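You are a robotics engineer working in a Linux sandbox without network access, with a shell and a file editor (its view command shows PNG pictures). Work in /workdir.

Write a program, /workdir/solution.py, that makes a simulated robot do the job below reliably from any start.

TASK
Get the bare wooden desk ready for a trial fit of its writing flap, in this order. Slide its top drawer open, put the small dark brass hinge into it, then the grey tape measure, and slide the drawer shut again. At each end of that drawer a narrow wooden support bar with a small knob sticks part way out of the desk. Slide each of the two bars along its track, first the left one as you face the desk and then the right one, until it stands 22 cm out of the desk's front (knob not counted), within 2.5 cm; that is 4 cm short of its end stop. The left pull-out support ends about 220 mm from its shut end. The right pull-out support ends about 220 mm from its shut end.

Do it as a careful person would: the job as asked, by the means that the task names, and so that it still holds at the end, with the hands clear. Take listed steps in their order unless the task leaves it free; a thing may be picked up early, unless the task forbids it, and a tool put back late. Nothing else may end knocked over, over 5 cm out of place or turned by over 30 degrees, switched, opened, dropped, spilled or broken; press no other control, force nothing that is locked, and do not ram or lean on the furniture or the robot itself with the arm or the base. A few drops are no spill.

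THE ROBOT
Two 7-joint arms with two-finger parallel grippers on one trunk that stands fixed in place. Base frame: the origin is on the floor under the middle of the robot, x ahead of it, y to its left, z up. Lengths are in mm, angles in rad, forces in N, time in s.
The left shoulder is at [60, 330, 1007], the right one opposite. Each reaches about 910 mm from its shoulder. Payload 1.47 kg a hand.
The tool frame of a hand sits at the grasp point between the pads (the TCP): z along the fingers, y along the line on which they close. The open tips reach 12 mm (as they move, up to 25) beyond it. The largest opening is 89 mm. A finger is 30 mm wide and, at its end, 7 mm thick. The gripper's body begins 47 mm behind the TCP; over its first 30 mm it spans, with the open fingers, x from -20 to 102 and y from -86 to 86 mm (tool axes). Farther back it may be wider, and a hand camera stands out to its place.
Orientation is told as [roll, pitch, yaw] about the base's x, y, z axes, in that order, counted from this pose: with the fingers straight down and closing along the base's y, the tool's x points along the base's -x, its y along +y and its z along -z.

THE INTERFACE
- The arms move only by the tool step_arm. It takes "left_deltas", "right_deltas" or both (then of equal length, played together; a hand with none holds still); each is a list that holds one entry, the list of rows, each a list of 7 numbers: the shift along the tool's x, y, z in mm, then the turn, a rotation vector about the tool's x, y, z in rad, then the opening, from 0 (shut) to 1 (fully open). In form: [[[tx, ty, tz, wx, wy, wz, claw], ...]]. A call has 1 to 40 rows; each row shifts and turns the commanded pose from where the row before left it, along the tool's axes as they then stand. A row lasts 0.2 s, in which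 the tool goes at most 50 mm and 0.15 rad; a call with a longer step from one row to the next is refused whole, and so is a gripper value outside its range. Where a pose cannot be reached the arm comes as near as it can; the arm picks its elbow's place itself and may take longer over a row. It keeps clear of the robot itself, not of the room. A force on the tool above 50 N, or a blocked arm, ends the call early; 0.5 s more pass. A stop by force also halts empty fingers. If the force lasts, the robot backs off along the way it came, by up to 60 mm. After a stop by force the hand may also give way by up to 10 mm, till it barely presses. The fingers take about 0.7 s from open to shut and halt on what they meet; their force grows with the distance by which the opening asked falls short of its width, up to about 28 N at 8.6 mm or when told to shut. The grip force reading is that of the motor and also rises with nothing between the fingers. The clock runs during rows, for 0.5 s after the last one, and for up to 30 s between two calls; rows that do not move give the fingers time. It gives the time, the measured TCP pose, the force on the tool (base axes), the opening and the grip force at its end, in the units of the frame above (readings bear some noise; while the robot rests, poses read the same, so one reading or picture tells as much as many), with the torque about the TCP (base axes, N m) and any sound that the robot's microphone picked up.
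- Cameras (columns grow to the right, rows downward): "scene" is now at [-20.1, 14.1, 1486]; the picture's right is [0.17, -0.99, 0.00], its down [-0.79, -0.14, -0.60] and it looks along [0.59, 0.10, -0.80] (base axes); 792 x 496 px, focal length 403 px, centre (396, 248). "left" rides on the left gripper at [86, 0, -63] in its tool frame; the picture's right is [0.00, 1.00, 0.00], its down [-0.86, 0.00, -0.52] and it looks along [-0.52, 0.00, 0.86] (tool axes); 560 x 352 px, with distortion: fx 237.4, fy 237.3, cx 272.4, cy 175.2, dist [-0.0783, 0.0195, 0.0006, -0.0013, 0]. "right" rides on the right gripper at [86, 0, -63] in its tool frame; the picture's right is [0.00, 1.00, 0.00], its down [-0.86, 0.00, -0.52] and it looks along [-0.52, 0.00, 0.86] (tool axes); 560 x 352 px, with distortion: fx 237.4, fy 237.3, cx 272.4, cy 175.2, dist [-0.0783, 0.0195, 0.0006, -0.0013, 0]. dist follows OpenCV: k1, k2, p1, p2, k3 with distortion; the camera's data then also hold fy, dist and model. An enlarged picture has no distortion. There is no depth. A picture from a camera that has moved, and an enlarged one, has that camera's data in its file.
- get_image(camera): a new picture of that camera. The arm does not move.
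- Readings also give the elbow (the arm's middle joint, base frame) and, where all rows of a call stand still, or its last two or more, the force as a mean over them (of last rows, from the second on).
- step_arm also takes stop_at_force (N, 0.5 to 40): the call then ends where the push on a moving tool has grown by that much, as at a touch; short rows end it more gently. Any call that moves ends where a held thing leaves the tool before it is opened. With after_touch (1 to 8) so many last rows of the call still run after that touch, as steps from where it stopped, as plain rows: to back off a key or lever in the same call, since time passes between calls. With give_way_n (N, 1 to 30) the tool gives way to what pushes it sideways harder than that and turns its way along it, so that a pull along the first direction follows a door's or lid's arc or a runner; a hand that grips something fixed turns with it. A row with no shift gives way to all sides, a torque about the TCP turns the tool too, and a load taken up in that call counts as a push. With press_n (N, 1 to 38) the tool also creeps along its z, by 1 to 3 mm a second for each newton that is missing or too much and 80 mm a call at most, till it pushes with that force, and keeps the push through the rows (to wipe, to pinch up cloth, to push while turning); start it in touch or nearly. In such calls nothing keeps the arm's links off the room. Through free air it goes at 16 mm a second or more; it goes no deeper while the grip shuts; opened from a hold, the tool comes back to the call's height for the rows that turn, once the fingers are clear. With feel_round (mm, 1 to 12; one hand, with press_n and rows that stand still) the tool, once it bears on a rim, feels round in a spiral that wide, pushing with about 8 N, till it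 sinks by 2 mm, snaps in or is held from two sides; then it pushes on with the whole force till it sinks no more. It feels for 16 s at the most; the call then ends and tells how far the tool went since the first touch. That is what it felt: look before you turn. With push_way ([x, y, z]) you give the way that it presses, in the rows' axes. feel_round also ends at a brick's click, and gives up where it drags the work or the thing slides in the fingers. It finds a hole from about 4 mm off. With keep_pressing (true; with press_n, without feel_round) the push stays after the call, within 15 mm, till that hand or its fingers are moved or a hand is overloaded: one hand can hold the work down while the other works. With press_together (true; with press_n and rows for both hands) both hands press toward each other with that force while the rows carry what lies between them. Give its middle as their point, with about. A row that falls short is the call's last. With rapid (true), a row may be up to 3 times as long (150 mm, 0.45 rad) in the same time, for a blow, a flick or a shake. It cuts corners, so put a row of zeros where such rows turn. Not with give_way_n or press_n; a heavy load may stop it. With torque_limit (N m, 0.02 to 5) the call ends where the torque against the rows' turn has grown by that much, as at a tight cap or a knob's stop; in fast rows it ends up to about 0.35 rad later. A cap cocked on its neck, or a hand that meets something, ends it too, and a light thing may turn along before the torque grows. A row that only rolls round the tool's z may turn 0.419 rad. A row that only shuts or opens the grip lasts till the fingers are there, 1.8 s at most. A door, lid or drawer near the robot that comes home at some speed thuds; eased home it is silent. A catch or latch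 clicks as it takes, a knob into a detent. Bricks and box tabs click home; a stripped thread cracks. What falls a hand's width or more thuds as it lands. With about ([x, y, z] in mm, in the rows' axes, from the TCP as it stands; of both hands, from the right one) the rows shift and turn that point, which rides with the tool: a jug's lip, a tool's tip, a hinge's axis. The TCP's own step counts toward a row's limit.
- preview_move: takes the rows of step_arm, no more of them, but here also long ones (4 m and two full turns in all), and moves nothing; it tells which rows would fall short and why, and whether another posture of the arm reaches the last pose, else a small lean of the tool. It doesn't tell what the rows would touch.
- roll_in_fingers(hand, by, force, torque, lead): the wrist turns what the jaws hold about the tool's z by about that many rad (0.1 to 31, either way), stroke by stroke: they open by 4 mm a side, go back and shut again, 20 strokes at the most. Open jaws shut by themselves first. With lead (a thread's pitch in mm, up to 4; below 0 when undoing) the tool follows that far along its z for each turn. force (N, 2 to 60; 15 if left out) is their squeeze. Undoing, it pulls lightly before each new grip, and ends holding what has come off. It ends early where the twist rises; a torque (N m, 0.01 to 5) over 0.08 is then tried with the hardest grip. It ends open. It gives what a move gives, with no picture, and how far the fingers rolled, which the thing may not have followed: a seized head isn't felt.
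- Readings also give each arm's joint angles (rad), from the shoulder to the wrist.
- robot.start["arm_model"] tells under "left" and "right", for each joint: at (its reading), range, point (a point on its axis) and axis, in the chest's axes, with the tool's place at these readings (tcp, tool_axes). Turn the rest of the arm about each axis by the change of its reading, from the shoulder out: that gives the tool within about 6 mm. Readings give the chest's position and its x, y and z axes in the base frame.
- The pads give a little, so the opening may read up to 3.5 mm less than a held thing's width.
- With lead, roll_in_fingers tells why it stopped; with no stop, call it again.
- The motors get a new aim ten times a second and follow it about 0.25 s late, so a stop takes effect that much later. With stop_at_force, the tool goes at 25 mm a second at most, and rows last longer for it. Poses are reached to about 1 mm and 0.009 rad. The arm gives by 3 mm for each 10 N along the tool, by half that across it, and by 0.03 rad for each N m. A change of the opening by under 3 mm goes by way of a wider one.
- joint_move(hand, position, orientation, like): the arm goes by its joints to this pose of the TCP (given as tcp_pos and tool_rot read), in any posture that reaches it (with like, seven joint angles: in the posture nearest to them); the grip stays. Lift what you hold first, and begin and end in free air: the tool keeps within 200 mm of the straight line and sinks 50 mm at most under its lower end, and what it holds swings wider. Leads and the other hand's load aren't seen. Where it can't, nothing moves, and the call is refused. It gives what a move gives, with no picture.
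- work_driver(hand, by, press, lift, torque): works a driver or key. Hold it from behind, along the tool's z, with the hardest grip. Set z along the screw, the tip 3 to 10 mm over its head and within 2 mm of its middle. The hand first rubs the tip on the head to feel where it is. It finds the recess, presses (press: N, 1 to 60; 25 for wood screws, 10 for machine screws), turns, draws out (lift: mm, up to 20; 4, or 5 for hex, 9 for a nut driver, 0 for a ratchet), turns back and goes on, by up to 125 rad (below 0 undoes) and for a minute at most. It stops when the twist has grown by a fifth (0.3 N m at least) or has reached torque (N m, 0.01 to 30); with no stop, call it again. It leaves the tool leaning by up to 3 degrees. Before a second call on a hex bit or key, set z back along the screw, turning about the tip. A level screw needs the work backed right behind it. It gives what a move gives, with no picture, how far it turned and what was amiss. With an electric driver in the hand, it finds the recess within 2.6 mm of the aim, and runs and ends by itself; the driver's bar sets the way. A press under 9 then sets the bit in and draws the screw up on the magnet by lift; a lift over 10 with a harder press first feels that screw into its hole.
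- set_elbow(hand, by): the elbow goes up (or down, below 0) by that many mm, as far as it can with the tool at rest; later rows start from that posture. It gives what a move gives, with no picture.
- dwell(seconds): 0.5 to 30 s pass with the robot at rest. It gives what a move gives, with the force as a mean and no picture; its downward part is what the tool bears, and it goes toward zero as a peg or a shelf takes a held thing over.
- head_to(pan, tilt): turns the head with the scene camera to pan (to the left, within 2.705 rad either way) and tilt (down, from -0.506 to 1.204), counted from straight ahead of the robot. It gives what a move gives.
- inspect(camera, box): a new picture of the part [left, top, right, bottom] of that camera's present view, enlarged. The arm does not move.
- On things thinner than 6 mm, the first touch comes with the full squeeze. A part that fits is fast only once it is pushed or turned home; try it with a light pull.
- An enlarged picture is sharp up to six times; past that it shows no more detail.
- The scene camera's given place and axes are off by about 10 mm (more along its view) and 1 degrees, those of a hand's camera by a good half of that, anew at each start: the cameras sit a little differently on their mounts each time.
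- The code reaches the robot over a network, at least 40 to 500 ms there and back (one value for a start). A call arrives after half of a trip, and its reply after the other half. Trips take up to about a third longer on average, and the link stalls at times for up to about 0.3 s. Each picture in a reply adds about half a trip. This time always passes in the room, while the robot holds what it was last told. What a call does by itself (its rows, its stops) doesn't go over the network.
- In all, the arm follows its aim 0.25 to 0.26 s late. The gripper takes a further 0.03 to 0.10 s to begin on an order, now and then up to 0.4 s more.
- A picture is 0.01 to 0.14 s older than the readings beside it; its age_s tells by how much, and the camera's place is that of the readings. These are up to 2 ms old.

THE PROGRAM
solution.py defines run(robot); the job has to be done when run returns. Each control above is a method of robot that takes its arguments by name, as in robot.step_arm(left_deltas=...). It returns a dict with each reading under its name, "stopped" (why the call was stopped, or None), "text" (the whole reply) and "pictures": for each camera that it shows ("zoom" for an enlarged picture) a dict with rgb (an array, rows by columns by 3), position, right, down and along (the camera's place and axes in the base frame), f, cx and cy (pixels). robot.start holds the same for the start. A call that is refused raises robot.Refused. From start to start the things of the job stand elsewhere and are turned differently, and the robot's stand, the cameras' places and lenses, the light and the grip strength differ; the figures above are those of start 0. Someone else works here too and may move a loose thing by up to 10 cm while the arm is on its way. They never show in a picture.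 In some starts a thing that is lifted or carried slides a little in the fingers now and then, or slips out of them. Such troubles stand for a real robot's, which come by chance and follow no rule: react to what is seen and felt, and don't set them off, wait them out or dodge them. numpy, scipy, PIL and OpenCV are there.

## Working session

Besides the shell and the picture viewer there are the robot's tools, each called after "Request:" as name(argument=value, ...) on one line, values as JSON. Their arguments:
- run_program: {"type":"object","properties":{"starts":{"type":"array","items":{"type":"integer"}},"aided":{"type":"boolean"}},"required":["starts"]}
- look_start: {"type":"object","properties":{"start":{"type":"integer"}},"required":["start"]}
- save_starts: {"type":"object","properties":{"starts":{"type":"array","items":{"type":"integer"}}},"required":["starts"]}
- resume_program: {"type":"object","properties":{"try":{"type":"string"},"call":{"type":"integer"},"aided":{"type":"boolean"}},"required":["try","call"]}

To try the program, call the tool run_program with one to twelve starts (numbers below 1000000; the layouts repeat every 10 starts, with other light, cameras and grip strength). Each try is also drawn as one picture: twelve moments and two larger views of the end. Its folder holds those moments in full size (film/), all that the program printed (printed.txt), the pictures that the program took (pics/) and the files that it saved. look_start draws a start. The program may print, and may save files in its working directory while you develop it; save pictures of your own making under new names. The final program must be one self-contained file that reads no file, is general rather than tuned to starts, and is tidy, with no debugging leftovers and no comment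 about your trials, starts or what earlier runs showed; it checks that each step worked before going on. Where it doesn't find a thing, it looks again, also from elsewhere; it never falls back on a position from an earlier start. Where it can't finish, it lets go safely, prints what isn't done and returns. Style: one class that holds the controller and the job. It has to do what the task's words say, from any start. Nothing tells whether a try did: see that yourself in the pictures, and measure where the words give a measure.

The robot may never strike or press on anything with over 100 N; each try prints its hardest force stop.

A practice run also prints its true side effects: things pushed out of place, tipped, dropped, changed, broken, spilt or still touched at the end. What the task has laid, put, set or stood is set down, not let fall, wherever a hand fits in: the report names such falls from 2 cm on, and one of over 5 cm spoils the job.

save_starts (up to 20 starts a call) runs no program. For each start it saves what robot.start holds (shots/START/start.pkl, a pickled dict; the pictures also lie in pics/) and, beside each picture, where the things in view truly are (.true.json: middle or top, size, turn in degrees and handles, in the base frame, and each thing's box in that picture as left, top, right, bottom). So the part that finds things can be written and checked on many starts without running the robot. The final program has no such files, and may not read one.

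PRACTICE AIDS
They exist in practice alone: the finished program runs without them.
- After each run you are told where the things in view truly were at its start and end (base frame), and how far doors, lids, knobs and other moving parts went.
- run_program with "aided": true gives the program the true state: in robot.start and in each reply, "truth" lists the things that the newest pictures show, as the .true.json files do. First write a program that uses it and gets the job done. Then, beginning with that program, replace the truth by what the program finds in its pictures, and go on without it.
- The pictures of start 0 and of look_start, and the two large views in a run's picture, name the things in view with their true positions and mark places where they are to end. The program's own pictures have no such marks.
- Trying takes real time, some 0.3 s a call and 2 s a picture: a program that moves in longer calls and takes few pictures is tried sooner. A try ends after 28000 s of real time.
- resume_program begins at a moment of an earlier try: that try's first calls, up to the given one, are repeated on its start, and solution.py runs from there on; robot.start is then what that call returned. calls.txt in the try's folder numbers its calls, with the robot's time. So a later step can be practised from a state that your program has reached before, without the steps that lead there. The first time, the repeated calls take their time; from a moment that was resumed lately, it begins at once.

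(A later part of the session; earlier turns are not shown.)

```bash
cd /workdir && cat dev/job.py
```

```text
"""Gets the desk ready: hinge and tape measure into the top drawer, then both support bars out.

Lengths are in mm and angles in degrees. Places are given in the desk's frame: its origin is on
the floor under the middle of the desk's front, x runs into the desk, y to the left and z up.
Everything is found by fitting the outline of its known shape to a colour cue in a picture.
"""
from functools import partial
from itertools import product
from types import SimpleNamespace as Record

import cv2
import numpy as np
from scipy.ndimage import gaussian_filter, map_coordinates, maximum_filter
from scipy.optimize import minimize
from scipy.spatial import ConvexHull
from scipy.spatial.transform import Rotation

SIDE = {"left": 1, "right": -1}
SHOULDER = np.array([60.0, 330, 1007])      # base frame, left arm
READY = np.array([330.0, 330, 1050])
PARKED = np.array([210.0, 570, 1050])
PARKED_JOINTS = [-0.5, -0.78, -0.33, 2.4, -0.23, 1.5, -0.7]
FULL_WIDTH = 89.0
WRIST_REACH = 649.0

DESK_TOP = 760.0
DRAWER_FLOOR = 642.0
DRAWER_RIM = 738.0
DRAWER_KNOB = np.array([-22.0, 210, 686])   # left knob of the shut drawer
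BAR_KNOB = np.array([-17.0, 388, 690])      # knob of the left bar at its shut end
BAR_GOAL = 220.0
FREE_HEIGHT = 885.0                         # a hand this high passes over all loose things
UP = np.array([0.0, 0, 1])
AHEAD = np.array([1.0, 0, 0])


# ---------------------------------------------------------------- geometry

def turn(yaw):
    return Rotation.from_euler("z", yaw, degrees=True).as_matrix()


def hand_axes(tilt, yaw=0.0):
    """Tool axes with the camera on the far side and the fingers leaning forward by tilt."""
    cos, sin = np.cos(np.radians(tilt)), np.sin(np.radians(tilt))
    return turn(yaw) @ np.array([[cos, 0, sin], [0, -1, 0], [sin, 0, -cos]])


def mirrored(point, hand):
    return point * [1, SIDE[hand], 1]


def raised(pose, height):
    return pose[0] + height * UP, pose[1]


def between(poses, step, twist=0.12):
    """Evenly spaced poses along straight lines through the given ones."""
    path = [poses[0]]
    for (start, axes), (end, end_axes) in zip(poses, poses[1:]):
        spin = Rotation.from_matrix(axes.T @ end_axes).as_rotvec()
        count = max(np.linalg.norm(end - start) / step, np.linalg.norm(spin) / twist, 1)
        for part in np.linspace(0, 1, int(np.ceil(count)) + 1)[1:]:
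            path.append((start + (end - start) * part,
                         axes @ Rotation.from_rotvec(spin * part).as_matrix()))
    return path


def grid(xs, ys, zs):
    return np.array(list(product(xs, ys, zs)), float)


def lathe(profile, axis):
    """Points of a round body, from (place along the axis, radius) pairs."""
    angles = np.linspace(0, 2 * np.pi, 20, endpoint=False)
    return np.roll([[place, radius * np.cos(a), radius * np.sin(a)]
                    for place, radius in profile for a in angles], axis, 1)


def faces(points):
    return np.unique(ConvexHull(points).equations.round(4), axis=0)


def clearance(points, solids):
    """How far the points stay outside the convex solids, each given by its faces."""
    return min(((points @ solid[:, :3].T + solid[:, 3]).max(1).min() for solid in solids),
               default=np.inf)


def tip_reach(width):
    """How far the fingertips, which swing on an arc, reach beyond the TCP."""
    return np.sqrt(55 ** 2 - (width / 2 - 9) ** 2) - 30


def finger_points(width, side):
    depths = np.arange(0, 74, 6.1)
    thickness = np.interp(depths, (0, 25, 46, 61), (7, 10, 19, 41))
    return np.vstack([grid((-15, 0, 15), side * (width / 2 + np.linspace(0, thick, 3)),
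                           [tip_reach(width) - depth]) for depth, thick in zip(depths, thickness)])


def hand_points(width):
    return np.vstack([finger_points(width, 1), finger_points(width, -1), HAND_BODY])


PALM = grid((-20, 0, 20), range(-45, 46, 15), [-47])
HAND_BODY = np.vstack([PALM, grid((-38, -13, 13, 38), range(-55, 56, 22), (-77, -105)),
                       grid((45, 70, 102), (-18, 0, 18), (-60, -95)),
                       lathe([(-back, 60) for back in range(130, 340, 40)], 2)])
CAMERA = np.array([86.0, 0, -63])
FINGER_EDGE = np.array([[15, 7, -20], [15, 7, 0], [15, 0.5, 0], [-15, 0, 0], [-15, 0, -30]])

DESK_SHAPE = np.vstack([grid((0, 440), (-420, 420), (50, 775)),
                        grid((205, 440), (-426, 426), (1045, 1060))])
DESK_SOLIDS = [faces(grid((227, 440), (-420, 420), (DESK_TOP, 1060))),
               faces(grid((203, 440), (-428, 428), (1038, 1075)))] + [
    faces(np.vstack([grid((0, 440), ys, (700, 780)), grid((203, 440), ys, [1060])]))
    for ys in ((398, 422), (-398, -422))]
DRAWER_KNOB_SHAPE = lathe([(9, 9), (2, 16), (-1, 16), (-8, 8)], 0)
BAR_KNOB_SHAPE = lathe([(7, 4.5), (2, 8.5), (-1, 8.5), (-6, 6)], 0)
TAPE_SHAPE = np.vstack([lathe([(-17.5, 25), (-14, 34), (14, 34), (17.5, 25)], 1),
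                        grid((-31, 31), (-14, 14), [-33.5])])

# The ways in which each loose thing can rest; a grip is (yaw of the hand to the thing, width).
SHAPES = {
    "hinge": [Record(points=grid((-21.5, 21.5), (-25, 25), (1, 2)), height=5,
                     grips=((0, 50), (90, 43)))],
    "tape measure": [Record(points=TAPE_SHAPE + 33.5 * UP, height=67, grips=((0, 32), (90, 70))),
                     Record(points=TAPE_SHAPE[:, [0, 2, 1]] + 17 * UP, height=34,
                            grips=((0, 67), (90, 70)))],
    "dish": [Record(points=lathe([(41, 74), (42, 74)], 2), height=84, grips=())],
}


# ---------------------------------------------------------------- pictures

def make_view(picture, frame):
    """An undistorted picture with its camera's place and axes in the given frame."""
    origin, axes = frame
    lens = np.array([[picture["f"], 0, picture["cx"]],
                     [0, picture.get("fy", picture["f"]), picture["cy"]], [0, 0, 1.0]])
    rgb = np.asarray(picture["rgb"], np.float32)
    if picture.get("dist") is not None:
        maps = cv2.initUndistortRectifyMap(lens, np.array(picture["dist"], float), None, lens,
                                           rgb.shape[1::-1], cv2.CV_32FC1)
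        rgb = cv2.remap(rgb, *maps, cv2.INTER_LINEAR, borderMode=cv2.BORDER_REPLICATE)
    return Record(rgb=cv2.GaussianBlur(rgb, (0, 0), 0.7), lens=lens,
                  eye=(np.array(picture["position"]) - origin) @ axes,
                  axes=np.array([picture["right"], picture["down"], picture["along"]]) @ axes,
                  covered=np.zeros(rgb.shape[:2], np.uint8))


def remounted(view, change):
    """The view with its camera shifted along its own axes and rolled about its line of sight."""
    return Record(**{**vars(view), "eye": view.eye + change[:3] @ view.axes,
                     "axes": turn(change[3]) @ view.axes})


def project(view, points):
    rays = (points - view.eye) @ (view.lens @ view.axes).T
    return rays[..., :2] / np.maximum(rays[..., 2:], 1.0)


def outline(view, points):
    corners = cv2.convexHull(project(view, points).astype(np.float32))[:, 0].astype(float)
    return np.vstack([corners, corners[:1]])


def sample(field, pixels):
    return map_coordinates(field, [pixels[..., 1], pixels[..., 0]], order=1, cval=np.nan)


def softened(view, field, blur):
    """The blurred field, left undefined where the hand covers the picture."""
    soft = cv2.GaussianBlur(np.where(view.covered, 0, field).astype(np.float32), (0, 0), blur)
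    return np.where(view.covered, np.nan, soft)


def contrast(field, lines, gap):
    """The mean step of the field across the lines, read gap pixels inside and outside them."""
    steps = []
    for line in lines:
        run = np.r_[0, np.cumsum(np.hypot(*np.diff(line, axis=0).T))]
        along = (np.arange(90) + 0.5) / 90 * run[-1]
        index = np.maximum(np.searchsorted(run, along), 1)
        way = (line[index] - line[index - 1]) / np.maximum(np.diff(run)[index - 1, None], 1e-9)
        pixels = line[index - 1] + way * (along - run[index - 1])[:, None]
        out = gap * way[:, ::-1] * [1, -1]
        steps.append(sample(field, pixels - out) - sample(field, pixels + out))
    return np.nan_to_num(steps).mean()


def fit(view, field, lines, starts, spread, gaps):
    """The parameters for which lines(parameters) best follows the field's edges, and its score."""
    coarse = softened(view, field, 0.6 * gaps[0])
    best = np.array(max(starts, key=lambda start: contrast(coarse, lines(start), gaps[0])), float)
    for gap in gaps:
        soft = softened(view, field, 0.6 * gap)
        simplex = best + np.vstack([np.zeros(len(best)), np.diag(spread) * gap / gaps[0]])
        result = minimize(lambda guess: -contrast(soft, lines(guess), gap), best,
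                          method="Nelder-Mead",
                          options={"initial_simplex": simplex, "xatol": 0.2, "fatol": 0.004})
        best = result.x
    return best, -result.fun


def warmth(rgb):
    return np.log((rgb[..., 0] + 8) / (rgb[..., 2] + 8))


def wood_cue(rgb, wood_warmth):
    return np.clip((warmth(rgb) - wood_warmth + 0.37) / 0.28, 0, 1)


def brass_cue(rgb, ground):
    olive = np.log((rgb + 8) / (ground + 8)) @ [-1.3, 2, -0.7]
    warm = np.clip((warmth(rgb) - warmth(ground) + 0.27) / 0.15, 0, 1)
    return np.clip(olive / 0.22, -0.2, 1.1) * warm


def dark_grey_cue(rgb, ground):
    rgb = rgb / ground * [150, 118, 84]
    return (np.clip((30 - rgb[..., 0] + rgb[..., 2]) / 20, 0, 1)
            * np.clip((125 - rgb[..., 1]) / 35, 0, 1))


def steel_cue(rgb, ground):
    return np.clip((warmth(ground) - warmth(rgb) - 0.03) / 0.15, 0, 1)


# For each loose thing: its cue, the least score that counts and the finest detail in mm.
LOOKS = {"hinge": (brass_cue, 0.22, 1.5), "tape measure": (dark_grey_cue, 0.35, 3.0),
         "dish": (steel_cue, 0.26, 5.0)}


def require(condition, trouble):
    if not condition:
        raise RuntimeError(trouble)


class DeskJob:
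    """The robot's controller and the job that it does."""

    def __init__(self, robot):
        self.robot = robot
        self.state = dict(robot.start)
        self.frame = (np.zeros(3), np.eye(3))       # the desk in the base frame
        self.mounts = {hand: (np.zeros(4), 0.0) for hand in SIDE}
        self.widths = {hand: FULL_WIDTH for hand in SIDE}
        self.busy = None                            # the hand that is not parked
        self.carrying = False
        self.drawer_out = 0.0
        self.things = {}
        self.tried = []                             # grasps that have been tried

    # ------------------------------------------------------------ the job

    def run(self):
        steps = [("find the desk", self.find_desk, 3),
                 ("open the top drawer", self.open_drawer, 3),
                 ("put the hinge into the drawer", partial(self.stow, "hinge"), 10),
                 ("put the tape measure into the drawer", partial(self.stow, "tape measure"), 10),
                 ("shut the top drawer", partial(self.slide_drawer, 0.0, 4), 3),
                 ("slide the left bar out", partial(self.slide_bar, "left"), 3),
                 ("slide the right bar out", partial(self.slide_bar, "right"), 3)]
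        for index, (label, step, tries) in enumerate(steps):
            if not any(self.attempt(label, step) for _ in range(tries)):
                print("Not done: " + "; ".join(name for name, _, _ in steps[index:]) + ".")
                return
        print("The job is done.")

    def attempt(self, label, step):
        try:
            step()
            return True
        except (RuntimeError, self.robot.Refused) as trouble:
            print(f"Trying to {label}: {trouble}.")
            return False
        finally:
            self.withdraw()

    def find_desk(self):
        """Places the desk with the head camera, then exactly by both knobs of its top drawer."""
        for hand in SIDE:
            place, axes = self.pose(hand)
            aside = max(SIDE[hand] * self.in_base(place)[1], 200)
            self.go(hand, [(self.in_desk(mirrored(np.array([340, aside, 1050]), hand)), axes)])
            self.park(hand)
        self.frame = self.see_desk()
        knobs = []
        for hand in SIDE:
            knob = mirrored(DRAWER_KNOB, hand)
            edge = self.see_edge(self.look_down(60, knob[1], hand), knob[1], DESK_TOP, 0)
            require(edge is not None, "the desk's front edge is not in sight")
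            self.frame = (self.in_base(edge * AHEAD), self.frame[1])
            knobs.append(self.in_base(self.see_drawer_knob(hand, knob, 0)))
        across = knobs[0] - knobs[1]
        require(abs(np.linalg.norm(across) - 2 * DRAWER_KNOB[1]) < 12,
                "the drawer's knobs are not as far apart as they should be")
        axes = turn(np.degrees(np.arctan2(-across[0], across[1])))
        self.frame = (np.mean(knobs, 0) - axes @ (DRAWER_KNOB * [1, 0, 1]), axes)

    def open_drawer(self):
        self.slide_drawer(float(np.clip(self.frame[0][0] - 380, 205, 240)), 12)

    def slide_drawer(self, goal, tolerance):
        """Slides the top drawer by the knob nearer to the robot's middle, and checks by sight."""
        home = min((mirrored(DRAWER_KNOB, side) for side in SIDE),
                   key=lambda knob: abs(self.in_base(knob)[1]))
        hand = self.nearer_hand(home)
        knob = self.see_drawer_knob(hand, home, self.drawer_out)
        self.drawer_out = home[0] - knob[0]
        if abs(self.drawer_out - goal) <= tolerance:
            return
        axes = hand_axes(45)
        self.go(hand, [(knob + [-28, 0, 30], axes), (knob + [-22, 0, 7], axes)], width=62, step=30)
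        require(self.touch(hand, (knob + [5, 0, 7], axes), step=3), "the drawer's front is not felt")
        self.go(hand, [(self.pose(hand)[0] - 5 * AHEAD, axes)])
        self.pinch(hand, 32, 6)
        start = self.pose(hand)[0]
        end = start + (self.drawer_out - goal) * AHEAD
        if goal > 0:
            self.move(hand, [(end, axes)], step=15, give_way_n=6)
        else:
            if self.drawer_out > 25:
                self.move(hand, [(end - 25 * AHEAD, axes)], step=15, give_way_n=6)
            place, axes = self.pose(hand)
            self.touch(hand, (np.r_[end[0] + 8, place[1:]], axes), step=0.5, force=12)
        self.drawer_out -= self.pose(hand)[0][0] - start[0]
        self.let_go(hand, 62)
        self.drawer_out = home[0] - self.see_drawer_knob(hand, home, self.drawer_out)[0]
        require(abs(self.drawer_out - goal) <= tolerance,
                f"the drawer stands {self.drawer_out:.0f} mm out")

    def slide_bar(self, hand):
        """Slides the support bar on that hand's side by its knob, and checks by sight."""
        knob = self.see_bar_knob(hand, 130)
        out = BAR_KNOB[0] - knob[0]
        if abs(out - BAR_GOAL) > 8:
            axes = hand_axes(15 if out > 70 else 40)
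            grip = knob - axes @ [9, 0, 13]
            self.go(hand, [(grip + [-25, 0, 80], axes), (grip + [-10, 0, 30], axes)], width=49)
            require(not self.touch(hand, (grip, axes), step=5, force=5), "the way is not free")
< truncated lines 345-554 >
...ss.hover] + way)):
                    return Record(**vars(press), shift=shift)
        return None

    # ------------------------------------------------------------ seeing

    def see_desk(self):
        """The desk's frame from its silhouette in the head camera."""
        for pan in (0.0, 0.45, -0.45, 0.9, -0.9):
            self.call("head_to", pan=pan, tilt=0.85)
            view = make_view(self.picture("scene"), (np.zeros(3), np.eye(3)))
            warm = cv2.GaussianBlur(warmth(view.rgb), (0, 0), 1)
            wood = (warm > np.median(warm) + 0.25) & (view.rgb[..., 0] > 30)
            count, labels, stats, centres = cv2.connectedComponentsWithStats(wood.astype(np.uint8))
            if count < 2:
                continue
            largest = 1 + np.argmax(stats[1:, cv2.CC_STAT_AREA])
            ray = np.linalg.solve(view.lens @ view.axes, [*centres[largest], 1])
            middle = view.eye + ray * (730 - view.eye[2]) / ray[2]
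            found, score = fit(
                view, wood_cue(view.rgb, np.median(warm[labels == largest])),
                lambda at: [outline(view, DESK_SHAPE @ turn(at[3]).T + at[:3])],
                [(*(middle - turn(yaw) @ [back, 0, 730]), yaw)
                 for back in (140, 200, 260) for yaw in range(-30, 31, 10)],
                (30, 30, 30, 5), (24, 12, 6, 3))
            if score > 0.4 and abs(found[2]) < 70:
                return found[:3] * [1, 1, 0], turn(found[3])
        raise RuntimeError("the desk is not in sight")

    @staticmethod
    def front_cue(view):
        return wood_cue(view.rgb, np.percentile(warmth(view.rgb[:len(view.rgb) // 3]), 60))

    def see_edge(self, view, y, height, near):
        """The x of the wooden edge that stands against the floor around (near, y), or None."""
        ends = grid([0], (-75, 75), [0])
        (x, _), score = fit(view, self.front_cue(view),
                            lambda at: [project(view, ends @ turn(at[1]).T + [at[0], y, height])],
                            [(near + off, 0) for off in range(-70, 71, 4)], (3, 2), (5, 2.5))
        return x if score > 0.3 else None

    def see_drawer_knob(self, hand, knob, out):
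        """Where one of the drawer's knobs is, seen from above, with the drawer about that far out."""
        for off in (0, 40, -40, 110, -110):
            view = self.look_down(25 - out - off, knob[1], hand)
            edge = self.see_edge(view, knob[1], DESK_TOP if out + off < 10 else DRAWER_RIM, -out - off)
            if edge is None or not 0 < view.eye[0] - edge < 50:
                continue
            (x, y), score = fit(
                view, self.front_cue(view),
                lambda at: [outline(view, DRAWER_KNOB_SHAPE + knob + [at[0], at[1], 0])],
                [(edge, y) for y in range(-70, 71, 4)], (3, 3), (4, 2))
            if score > 0.18 and abs(x - edge) < 6:
                return knob + [edge, y, 0]
        raise RuntimeError("the drawer's knob is not in sight")

    def see_bar_knob(self, hand, out):
        """The brass knob of the bar on that hand's side, seen from straight above."""
        knob = mirrored(BAR_KNOB, hand)
        for elsewhere in (200, 60, 260, 0, 130):
            view = self.look_down(knob[0] - out - 15, knob[1], hand)
            (seen, y), score = fit(
                view, brass_cue(view.rgb, np.median(view.rgb, (0, 1))),
                lambda at: [outline(view, BAR_KNOB_SHAPE + knob + [-at[0], at[1], 0])],
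                list(product(range(0, 270, 4), (-7, 0, 7))), (3, 3), (4, 2))
            if score > 0.22 and -15 < out - seen < 45:
                return knob + [-seen, y, 0]
            out = seen if score > 0.22 else elsewhere
        raise RuntimeError("the bar's knob is not in sight")

    def search(self, name):
        """Looks for a thing from several places over the writing surface and the drawer."""
        self.things = {other: self.things[other] for other in self.things if self.in_drawer(other)}
        for y, x in product((0, 230, -230), (55, -self.drawer_out / 2, 130, 30 - self.drawer_out)):
            if self.notice(self.look_down(x, y), name):
                return
        raise RuntimeError("it is nowhere to be seen")

    def notice(self, view, name):
        """Tells whether a view shows the named thing; keeps the clearest sighting of the others."""
        self.things.pop(name, None)
        for other in SHAPES:
            thing = self.locate(view, other)
            if thing and (other not in self.things or thing.score > self.things[other].score):
                self.things[other] = thing
        return name in self.things

    def surfaces(self, view):
        """Grids of points on the writing surface and the drawer's floor, and which of them show."""
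        for xs, ys, height in ((np.arange(5, 300, 5), np.arange(-380, 381, 5), DESK_TOP),
                               (np.arange(20 - self.drawer_out, 70, 5), np.arange(-325, 326, 5),
                                DRAWER_FLOOR)):
            points = grid(xs, ys, [height]).reshape(len(xs), len(ys), 3)
            shows = sample(view.covered.astype(float), project(view, points)) == 0
            if height == DRAWER_FLOOR:
                slope = (view.eye[0] - points[..., 0]) / (view.eye[2] - height)
                rim, top = (points[..., 0] + slope * (z - height) for z in (DRAWER_RIM, DESK_TOP))
                shows &= (rim > 18 - self.drawer_out) & (np.maximum(rim, top) < 0)
            if shows.sum() > 100:
                yield points, shows

    def locate(self, view, name):
        """The best fit of a loose thing on the writing surface or in the drawer, or None."""
        cue, least, detail = LOOKS[name]
        fits = []
        for points, shows in self.surfaces(view):
            pixels = project(view, points[shows]).round().astype(int)
            field = cue(view.rgb, np.median(view.rgb[pixels[:, 1], pixels[:, 0]], 0) + 1)
            middles = project(view, points + SHAPES[name][0].height / 2 * UP)
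            plan = np.nan_to_num(sample(softened(view, field, 1), middles)) * shows
            size = np.ptp(SHAPES[name][0].points[:, 0]) / 5
            blobs = gaussian_filter(plan, size / 4) - gaussian_filter(plan, size * 0.7)
            peaks = np.argwhere((blobs == maximum_filter(blobs, int(size))) & (blobs > 0.1))
            for peak in sorted(map(tuple, peaks), key=lambda peak: -blobs[peak])[:3]:
                fits += [self.fit_thing(view, field, shape, points[peak], detail)
                         for shape in SHAPES[name]]
        best = max(fits, key=lambda thing: thing.score, default=None)
        return best if best and best.score > least else None

    @staticmethod
    def fit_thing(view, field, shape, near, detail):
        """Fits a shape's place and yaw close to a point, lengthwise and crosswise."""
        def lines(at):
            return [outline(view, shape.points @ turn(at[2]).T + [at[0], at[1], near[2]])]

        gap = max(1.5, detail * view.lens[0, 0] / np.linalg.norm(near - view.eye))
        refine = partial(fit, view, field, lines, spread=(2 * detail, 2 * detail, 10))
        offsets = (-4 * detail, 0, 4 * detail)
        at, _ = refine(list(product(near[0] + np.array(offsets), near[1] + np.array(offsets),
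                                    range(0, 180, 15) if shape.grips else [0])),
                       gaps=(4 * gap, 2 * gap))
        at, _ = max((refine([at + [0, 0, yaw]], gaps=(2 * gap, gap))
                     for yaw in ((0, 90) if shape.grips else [0])), key=lambda found: found[1])
        score = contrast(softened(view, field, 0.6 * gap), lines(at), 2 * gap)
        return Record(place=np.r_[at[:2], near[2]], yaw=at[2], shape=shape, score=score)

    def picture(self, camera):
        return self.call("get_image", camera=camera)["pictures"][camera]

    def look_down(self, x, y, hand=None):
        """Brings a hand's camera above a place, leaning the hand as its reach asks, and looks."""
        spot = np.array([min(x, 130), y, FREE_HEIGHT])
        hand = hand or self.nearer_hand(spot)
        away = np.linalg.norm((self.in_base(spot) - mirrored(SHOULDER, hand))[:2])
        axes = hand_axes(np.clip((away - 330) / 8, 10, 40))
        place = spot - axes @ CAMERA * [1, 1, 0]
        place -= max(0, self.stretch(hand, (place, axes)) - WRIST_REACH + 15) * 1.2 * AHEAD
        self.take_up(hand)
        self.go(hand, [(place, axes)], width=FULL_WIDTH)
        return self.look(hand, calibrate=True)

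    def look(self, hand, calibrate=False):
        """A hand camera's view, with its mount corrected and the hand itself masked."""
        view = make_view(self.picture(hand), self.frame)
        place, axes = self.pose(hand)
        width = self.state[hand + "_grip_width"]
        if calibrate:
            self.calibrate(hand, view, place, axes, width)
        view = remounted(view, self.mounts[hand][0])
        fingers = [finger_points(width - 3, side) for side in (1, -1)]
        for part in [np.vstack([PALM, PALM - [60, 0, 0]])] + [
                part for finger in fingers for part in (finger[:72], finger[63:])]:
            cv2.fillConvexPoly(view.covered, outline(view, part @ axes.T + place).astype(np.int32), 1)
        view.covered = cv2.dilate(view.covered, np.ones((5, 5), np.uint8))
        return view

    def calibrate(self, hand, view, place, axes, width):
        """Finds how a hand's camera sits on its mount from where the open fingertips show."""
        edge = FINGER_EDGE + [0, width / 2, tip_reach(width)]
        edges = [(edge * [1, -1, 1]) @ axes.T + place, edge[::-1] @ axes.T + place]
        light = np.log(view.rgb.mean(2) + 8)
        mount = fit(view, np.clip(np.median(light) - light, 0, 1.2),
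                    lambda change: [project(remounted(view, change), edge) for edge in edges],
                    grid((-6, 0, 6), (-6, 0, 6), range(-18, 31, 8)) @ np.eye(3, 4),
                    (3, 3, 4, 0.5), (8, 4, 1.5))
        if abs(mount[0][3]) < 2 and mount[1] > self.mounts[hand][1]:
            self.mounts[hand] = mount

    # ------------------------------------------------------------ moving

    def call(self, control, **arguments):
        reply = getattr(self.robot, control)(**arguments)
        self.state.update(reply)
        return reply

    def in_base(self, point):
        return self.frame[0] + self.frame[1] @ point

    def in_desk(self, point):
        return (point - self.frame[0]) @ self.frame[1]

    def pose(self, hand):
        axes = Rotation.from_euler("xyz", self.state[hand + "_tool_rot"]).as_matrix()
        return (self.in_desk(np.array(self.state[hand + "_tcp_pos"])),
                self.frame[1].T @ axes @ np.diag([-1.0, 1, -1]))

    def ready_pose(self, hand):
        return self.in_desk(mirrored(READY, hand)), self.frame[1].T @ hand_axes(0)

    def rows(self, hand, poses, step, twist=0.12):
        path = between([self.pose(hand)] + poses, step, twist)
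        return [np.r_[(end - start) @ axes, Rotation.from_matrix(axes.T @ end_axes).as_rotvec(),
                      self.widths[hand] / FULL_WIDTH].tolist()
                for (start, axes), (end, end_axes) in zip(path, path[1:])]

    def move(self, hand, poses, width=None, step=40, **feel):
        """Moves a hand through the poses; returns why it was stopped, or None."""
        if width is not None:
            self.widths[hand] = width
        rows = self.rows(hand, poses, step)
        for first in range(0, len(rows), 40):
            stopped = self.call("step_arm", **{hand + "_deltas": [rows[first:first + 40]]},
                                **feel)["stopped"]
            if self.carrying and ("left the tool" in (stopped or "")
                                  or self.state[hand + "_grip_width"] < 15):
                self.carrying = False
                raise RuntimeError("it has slipped out of the fingers")
            if stopped:
                return stopped
        return None

    def go(self, hand, poses, **how):
        """A move through free air, which has to arrive."""
        stopped = self.move(hand, poses, **how)
        require(not stopped, stopped)
        require(np.linalg.norm(self.pose(hand)[0] - poses[-1][0]) < 10, "the arm falls short")

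    def touch(self, hand, pose, step=2, force=3):
        """Feels its way toward a pose; tells whether the hand met something."""
        return self.move(hand, [pose], step=step, stop_at_force=force) is not None

    def set_width(self, hand, widths):
        self.widths[hand] = widths[-1]
        rows = [[0, 0, 0, 0, 0, 0, float(width / FULL_WIDTH)] for width in widths]
        return self.call("step_arm", **{hand + "_deltas": [rows]})["stopped"]

    def pinch(self, hand, size, tolerance):
        """Shuts the fingers slowly on something of about that size."""
        stopped = self.set_width(hand, [*np.arange(self.widths[hand] - 3.2, size - 10, -3.2), 0])
        require(not stopped, stopped)
        require(abs(self.state[hand + "_grip_width"] - size) < tolerance, "the grip has missed")

    def let_go(self, hand, width, back=12):
        """Opens the fingers to that width and lifts the hand out to free height."""
        self.set_width(hand, [width])
        place, axes = self.pose(hand)
        place = place + [-back, 0, 30]
        self.go(hand, [(place, axes), (np.r_[place[:2], max(place[2], FREE_HEIGHT)],
                                       hand_axes(10) if back else axes)], step=30)

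    def take_up(self, hand):
        """Makes that hand the working one, with the other one parked."""
        if self.busy != hand:
            self.withdraw()
            self.busy = hand
            self.go(hand, [self.ready_pose(hand)], width=FULL_WIDTH)

    def park(self, hand):
        self.call("joint_move", hand=hand, position=mirrored(PARKED, hand).tolist(),
                  orientation=[0, 0, np.pi], like=PARKED_JOINTS)

    def withdraw(self):
        """Sets down or releases whatever the working hand holds, and parks that hand."""
        hand = self.busy
        if hand is None:
            return
        try:
            if self.carrying:
                self.carrying = False
                self.touch(hand, raised(self.pose(hand), DRAWER_FLOOR - self.pose(hand)[0][2]),
                           step=3, force=4)
            place = self.pose(hand)[0]
            if place[2] < FREE_HEIGHT - 15:
                width = self.state[hand + "_grip_width"] + (12 if self.widths[hand] == 0 else 0)
                on_knob = place[0] < -self.drawer_out or abs(place[1]) > 355
                self.let_go(hand, min(width, FULL_WIDTH), back=12 if on_knob else 0)
            self.go(hand, [self.ready_pose(hand)], width=FULL_WIDTH)
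            self.park(hand)
            self.busy = None
        except (RuntimeError, self.robot.Refused) as trouble:
            print(f"The {hand} hand is not parked: {trouble}.")


def run(robot):
    DeskJob(robot).run()
```

```bash
cd /workdir && cat dev/wrap.py dev/shuffle.py dev/yawed.py dev/ed.py dev/fake.py v/brief.py v/u6.py
```

```text
# ---- development wrapper
import sys, pickle, traceback, builtins
np.set_printoptions(precision=1, suppress=True, linewidth=200)
LOG = open("log.txt", "w", buffering=1)
def log(*a):
    builtins.print(*a, file=LOG)
def print(*a):
    builtins.print(*a); log("PRINT", *a)
_fit = fit
def fit(view, field, lines, starts, spread, gaps):
    r = _fit(view, field, lines, starts, spread, gaps)
    who = sys._getframe(1).f_code.co_name
    if who != "fit_thing" and who != "<genexpr>":
        log("    fit", who, r[0], "%.2f" % r[1])
    return r

class Dev(DeskJob):
    n = 0
    count = 0
    truth = {}
    def call(self, control, **a):
        self.count += 1
        try:
            r = super().call(control, **a)
        except self.robot.Refused as e:
            log("REFUSED", control, e); raise
        t = r.get("truth")
        if t:
            self.truth = {**self.truth, **({x["name"]: x for x in t} if isinstance(t, list) else t)}
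        who = [f.name for f in traceback.extract_stack()[:-1] if f.name not in ("_run_module_as_main", "_run_code", "run", "attempt", "<genexpr>", "move", "go", "<module>")][-3:]
        if control == "get_image":
            p = dict(r["pictures"][a["camera"]]); p["truth"] = self.truth
            p["st"] = {k: v for k, v in self.state.items() if k not in ("pictures", "truth", "arm_model")}
            p["frame"] = self.frame; p["mounts"] = dict(self.mounts); p["drawer_out"] = self.drawer_out; p["who"] = who
            pickle.dump(p, open("p%02d.pkl" % self.n, "wb")); log("  pic", self.n, a["camera"], who); self.n += 1
        else:
            h = a.get("hand") or next((h for h in SIDE if h + "_deltas" in a), None)
            if h:
                p, R = self.pose(h)
                snd = [l for l in r["text"].split("\n") if "heard" in l]
                log("%3d t%.0f %s %s" % (self.count, self.state["time"], "/".join(who), h[0]), p,
                    "tilt %.0f yaw %.0f" % (np.degrees(np.arccos(min(1, -R[2, 2]))), np.degrees(np.arctan2(R[0, 1], -R[1, 1]))),
                    "w%.1f" % self.state[h + "_grip_width"], "F", np.array(self.state[h + "_ft_force"]), (r.get("stopped") or "").replace("the force on the tool changed by as much as was asked","touch")[:70], snd or "")
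        return r
    def reachable(self, hand, poses):
        self.count += 1
        r = super().reachable(hand, poses); log("    reachable", hand, r); return r
    def true(self, name):
        t = self.truth.get({"hinge": "brass hinge", "dish": "steel parts dish"}.get(name, name))
        if not t: return ""
        y = t["yaw"]; c = np.array(t["centre"], float)
        if name == "hinge": c -= 10 * np.array([np.cos(np.radians(y)), np.sin(np.radians(y)), 0])
        return "true %s %.0f tilt %s" % (self.in_desk(c), y, t.get("tilt"))
    def locate(self, view, name):
        old = LOOKS[name]; LOOKS[name] = (old[0], 0.1, old[2])
        try: r = super().locate(view, name)
        finally: LOOKS[name] = old
        if r: log("    see", name, r.place, "yaw %.0f h%d s%.2f" % (r.yaw, r.shape.height, r.score), "" if r.score > old[1] else "(weak)", self.true(name))
        return r if r and r.score > old[1] else None
    def plan_grasp(self, name):
        r = super().plan_grasp(name)
        log("    plan", r and {k: (round(float(v), 1) if isinstance(v, float) else v) for k, v in vars(r).items() if k in ("cost", "hand", "tilt", "yaw", "size", "lift")})
        return r
    def attempt(self, label, step):
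        log("==", label)
        r = super().attempt(label, step)
        log("   frame", self.frame[0], "yaw %.2f" % np.degrees(np.arctan2(self.frame[1][1, 0], self.frame[1][0, 0])), "out %.1f" % self.drawer_out,
            {k: v.get("now") for k, v in self.truth.items() if "now" in v})
        return r

def run(robot):
    Dev(robot).run()


class Shuffle(Dev):
    """Practice scaffold: the robot itself first lays each thing out in an odd pose."""
    shuffled = ()
    def stow(self, name):
        if name not in self.shuffled:
            self.shuffled += (name,)
            self.shuffling = True
            try: self.shuffle(name)
            finally: self.shuffling = False
            log("-- shuffled"); self.withdraw(); self.tried.clear()
        super().stow(name)
    def grasp_options(self, name, thing, solids):
        for p in super().grasp_options(name, thing, solids):
            if SECOND and not self.shuffling and p.size == thing.shape.grips[0][1] and thing.shape.height != 34: p.cost += 45
            yield p
    shuffling = False
    def shuffle(self, name):
        rng = np.random.default_rng(SEED + len(name) + int(abs(self.frame[0][1]) * 100))
        self.search(name); self.survey(name)
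        thing, solids = self.things[name], self.solids(name)
        here = sorted(self.grasp_options(name, thing, solids), key=lambda p: p.cost)
        if name != "hinge" and rng.random() < TOPPLE:
            p = here[0]; self.grasp(name, p); hand = p.hand; place, axes = self.pose(hand)
            roll = turn(rng.uniform(-25, 25)) @ Rotation.from_euler("x", 42 * (-1 if hand == "left" else 1), degrees=True).as_matrix()
            q = (place + [-15, 45, 25], roll @ axes)
            self.go(hand, [raised((place, axes), 30), q]); self.touch(hand, raised(q, -45), force=4); self.carrying = False
            self.set_width(hand, [89]); place, axes = self.pose(hand); self.go(hand, [(place - 60 * axes[:, 2] + 30 * UP, axes), (place + [0, 0, 110], p.pose[1])])
            log("-- toppled"); return
        want_drag = name == "hinge" and rng.random() < DRAG
        for _ in range(600):
            r, a = rng.uniform(30, 100), rng.uniform(0, 6.28)
            goal = Record(**{**vars(thing), "place": thing.place + [r * np.cos(a), r * np.sin(a), 0], "yaw": rng.uniform(*YAWS)})
            b = self.body(goal)
            if b[:, 0].min() < 3 or b[:, 1].min() < -45 or clearance(np.vstack([b, goal.place + 2 * UP]), solids) < 4: continue
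            put, drag = goal, None
            if name == "hinge":
                easy = any(True for _ in self.grasp_options(name, goal, solids))
                if easy == want_drag: continue
                if not easy:
                    self.things[name] = goal; drag = self.plan_drag(name); self.things[name] = thing
                    if not drag: continue
                    put = Record(**{**vars(goal), "place": goal.place + drag.shift})
            pairs = [(p, q) for q in self.grasp_options(name, put, solids) for p in here if p.kind == q.kind and q.tilt < 55]
            pairs = [(p, q) for p, q in sorted(pairs, key=lambda pq: pq[0].cost + pq[1].cost)[:2] if self.reachable(p.hand, [p.hover, p.pose, p.hover, q.hover, q.pose])]
            if pairs: break
        else:
            log("-- no shuffle"); return
        p, q = pairs[0]; log("-- goal", goal.place, "%.0f" % goal.yaw, "drag" if drag else "")
        self.grasp(name, p); hand = p.hand
        self.go(hand, [p.hover, q.hover, raised(q.pose, 15)], step=25); self.touch(hand, raised(q.pose, -8), force=4)
        self.carrying = False; self.let_go(hand, q.width, back=0)
        if drag:
            hand = drag.hand; self.take_up(hand); pose = (drag.pose[0] + drag.shift, drag.pose[1])
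            self.go(hand, [(drag.hover[0] + drag.shift, pose[1]), raised(pose, 10)], width=0); self.touch(hand, raised(pose, -6))
            place, axes = self.pose(hand)
            self.move(hand, [(place - drag.shift, axes)], step=6, press_n=6, push_way=(axes.T @ -UP).tolist()); self.let_go(hand, 0, back=0)

def run(robot):
    Shuffle(robot).run()


class Yawed:
    """Practice scaffold: tells all readings in a base frame turned by some degrees."""
    def __init__(self, robot, yaw):
        self.robot, self.R, self.Refused = robot, turn(yaw), robot.Refused
        self.start = self.out(robot.start)
    def out(self, r):
        r = dict(r); r.pop("truth", None)
        for h in SIDE:
            if h + "_tcp_pos" in r:
                r[h + "_tcp_pos"] = (self.R @ r[h + "_tcp_pos"]).tolist()
                r[h + "_tool_rot"] = (Rotation.from_matrix(self.R) * Rotation.from_euler("xyz", r[h + "_tool_rot"])).as_euler("xyz").tolist()
        r["pictures"] = {c: {**p, **{k: (self.R @ p[k]).tolist() for k in ("position", "right", "down", "along")}} for c, p in (r.get("pictures") or {}).items()}
        return r
    def __getattr__(self, name):
        return lambda **a: self.out(getattr(self.robot, name)(**a))

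def run(robot):
    Dev(Yawed(robot, 9 if robot.start["left_tcp_pos"][1] > 330 else -9)).run()
class Ed:
    def __init__(s,f='/workdir/dev/job.py'): s.f=f; s.s=open(f).read()
    def cut(s,a,b,new):
        i=s.s.index(a); j=s.s.index(b,i); s.s=s.s[:i]+new+s.s[j:]
    def rep(s,a,b):
        assert s.s.count(a)==1,(s.s.count(a),a); s.s=s.s.replace(a,b)
    def save(s): open(s.f,'w').write(s.s)
import sys, glob, pickle, time
sys.path.insert(0,'/workdir/dev')
import job
from job import *
np.set_printoptions(precision=1,suppress=True,linewidth=200)
def load(f): return pickle.load(open(f,'rb'))
class Fake:
    class Refused(Exception): pass
    def __init__(s,p): s.p=p; s.start=p['st']
    def head_to(s,**k): return {}
    def get_image(s,camera): return {**s.p['st'],'pictures':{camera:s.p}}
    def preview_move(s,**k): return {'text':'every row is in reach'}
def origin(p):
    d=p['truth']['top desk drawer']; m=np.array(d['handles']).mean(0); return np.array([m[0]+20+d['now'],m[1],0])
def hand_of(p):
    st=p['st']; return min(SIDE,key=lambda h:np.linalg.norm(np.array(st[h+'_tcp_pos'])-p['position']))
def truth(p,name,o):
    t=p['truth'].get({'hinge':'brass hinge'}.get(name,name))
    if t is None:
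        t=[v for k,v in p['truth'].items() if name in k]
        if not t: return None
        t=t[0]
    c=np.array(t['centre'],float)-o
    y=t.get('yaw',0) or 0
    if name=='hinge': c=c-10*np.array([np.cos(np.radians(y)),np.sin(np.radians(y)),0])
    return c,y
def draw(v,lines,s=1):
    im=cv2.resize(v.rgb.clip(0,255).astype(np.uint8)[:,:,::-1].copy(),None,fx=s,fy=s,interpolation=cv2.INTER_CUBIC)
    for l in lines: cv2.polylines(im,[np.int32(((l+.5)*s-.5)*16)],False,(0,255,0),1,cv2.LINE_AA,4)
    return im
def sheet(ims,cols,out='/workdir/v/a.png'):
    h=max(i.shape[0] for i in ims); w=max(i.shape[1] for i in ims); M=np.zeros(((len(ims)+cols-1)//cols*h,cols*w,3),np.uint8)
    for k,i in enumerate(ims): M[k//cols*h:k//cols*h+i.shape[0],k%cols*w:k%cols*w+i.shape[1]]=i
    cv2.imwrite(out,M)
import sys,re
for d in sys.argv[1:]:
    print('#####',d); L=open(d+'/log.txt').read().split('\n'); on=False; last=None
    for i,l in enumerate(L):
        if l.startswith('== put the hinge'): on=True
        if l.startswith('== shut'): on=False
        if 'heard' in l: print('   HEARD',l[:60],l[l.index("['heard"):])
        if not on: continue
        if l.startswith('=='): name='hinge' if 'hinge' in l else 'tape'; continue
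        if l.startswith('--') or l.startswith('PRINT') or 'plan' in l or 'reachable' in l and 'False' in l or 'REFUSED' in l: print(l[:150].replace("'",''))
        elif 'pic ' in l: pic=l.split()[1]; grasp='grasp' in l
        elif 'see '+name in l:
            m=re.findall(r'\[([^\]]*)\]',l)
            if len(m)==2:
                a,b=[[float(x) for x in k.split()] for k in m]; e=((a[0]-b[0])**2+(a[1]-b[1])**2)**.5
                ya=float(re.search(r'yaw (\S+)',l)[1]); yb=float(l.split('] ')[-1].split()[0]); dy=(ya-yb+90)%180-90
                if grasp or e>3.5 or abs(dy)>3 or 'weak' in l or a[2]<700: print('  p'+pic,'G' if grasp else ' ',l[8:150].replace(' measure',''))
        elif 'pinch' in l or 'drag_clear' in l and 'let_go' not in l or 'limit' in l or 'left the tool' in l: print('  ',l[:135])
import sys; sys.path.insert(0,'/workdir/dev')
from fake import *
ims=[]
for f in sys.argv[2:]:
    p=load('runs/'+f+'.pkl'); J=DeskJob(Fake(p)); J.frame=p['frame']; J.mounts=p['mounts']; J.drawer_out=p['drawer_out']
    v=J.look(hand_of(p))
    pts,shows=max(J.surfaces(v),key=lambda s:s[1].sum()); px=project(v,pts[shows]).round().astype(int); g=np.median(v.rgb[px[:,1],px[:,0]],0)+1
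    a=v.rgb[...,::-1].clip(0,255).astype(np.uint8); b=(LOOKS[sys.argv[1]][0](v.rgb,g)*180+50).clip(0,255).astype(np.uint8)
    b=np.dstack([b]*3); b[v.covered>0,0]=150
    ims+=[a,b]
sheet(ims,2)
```

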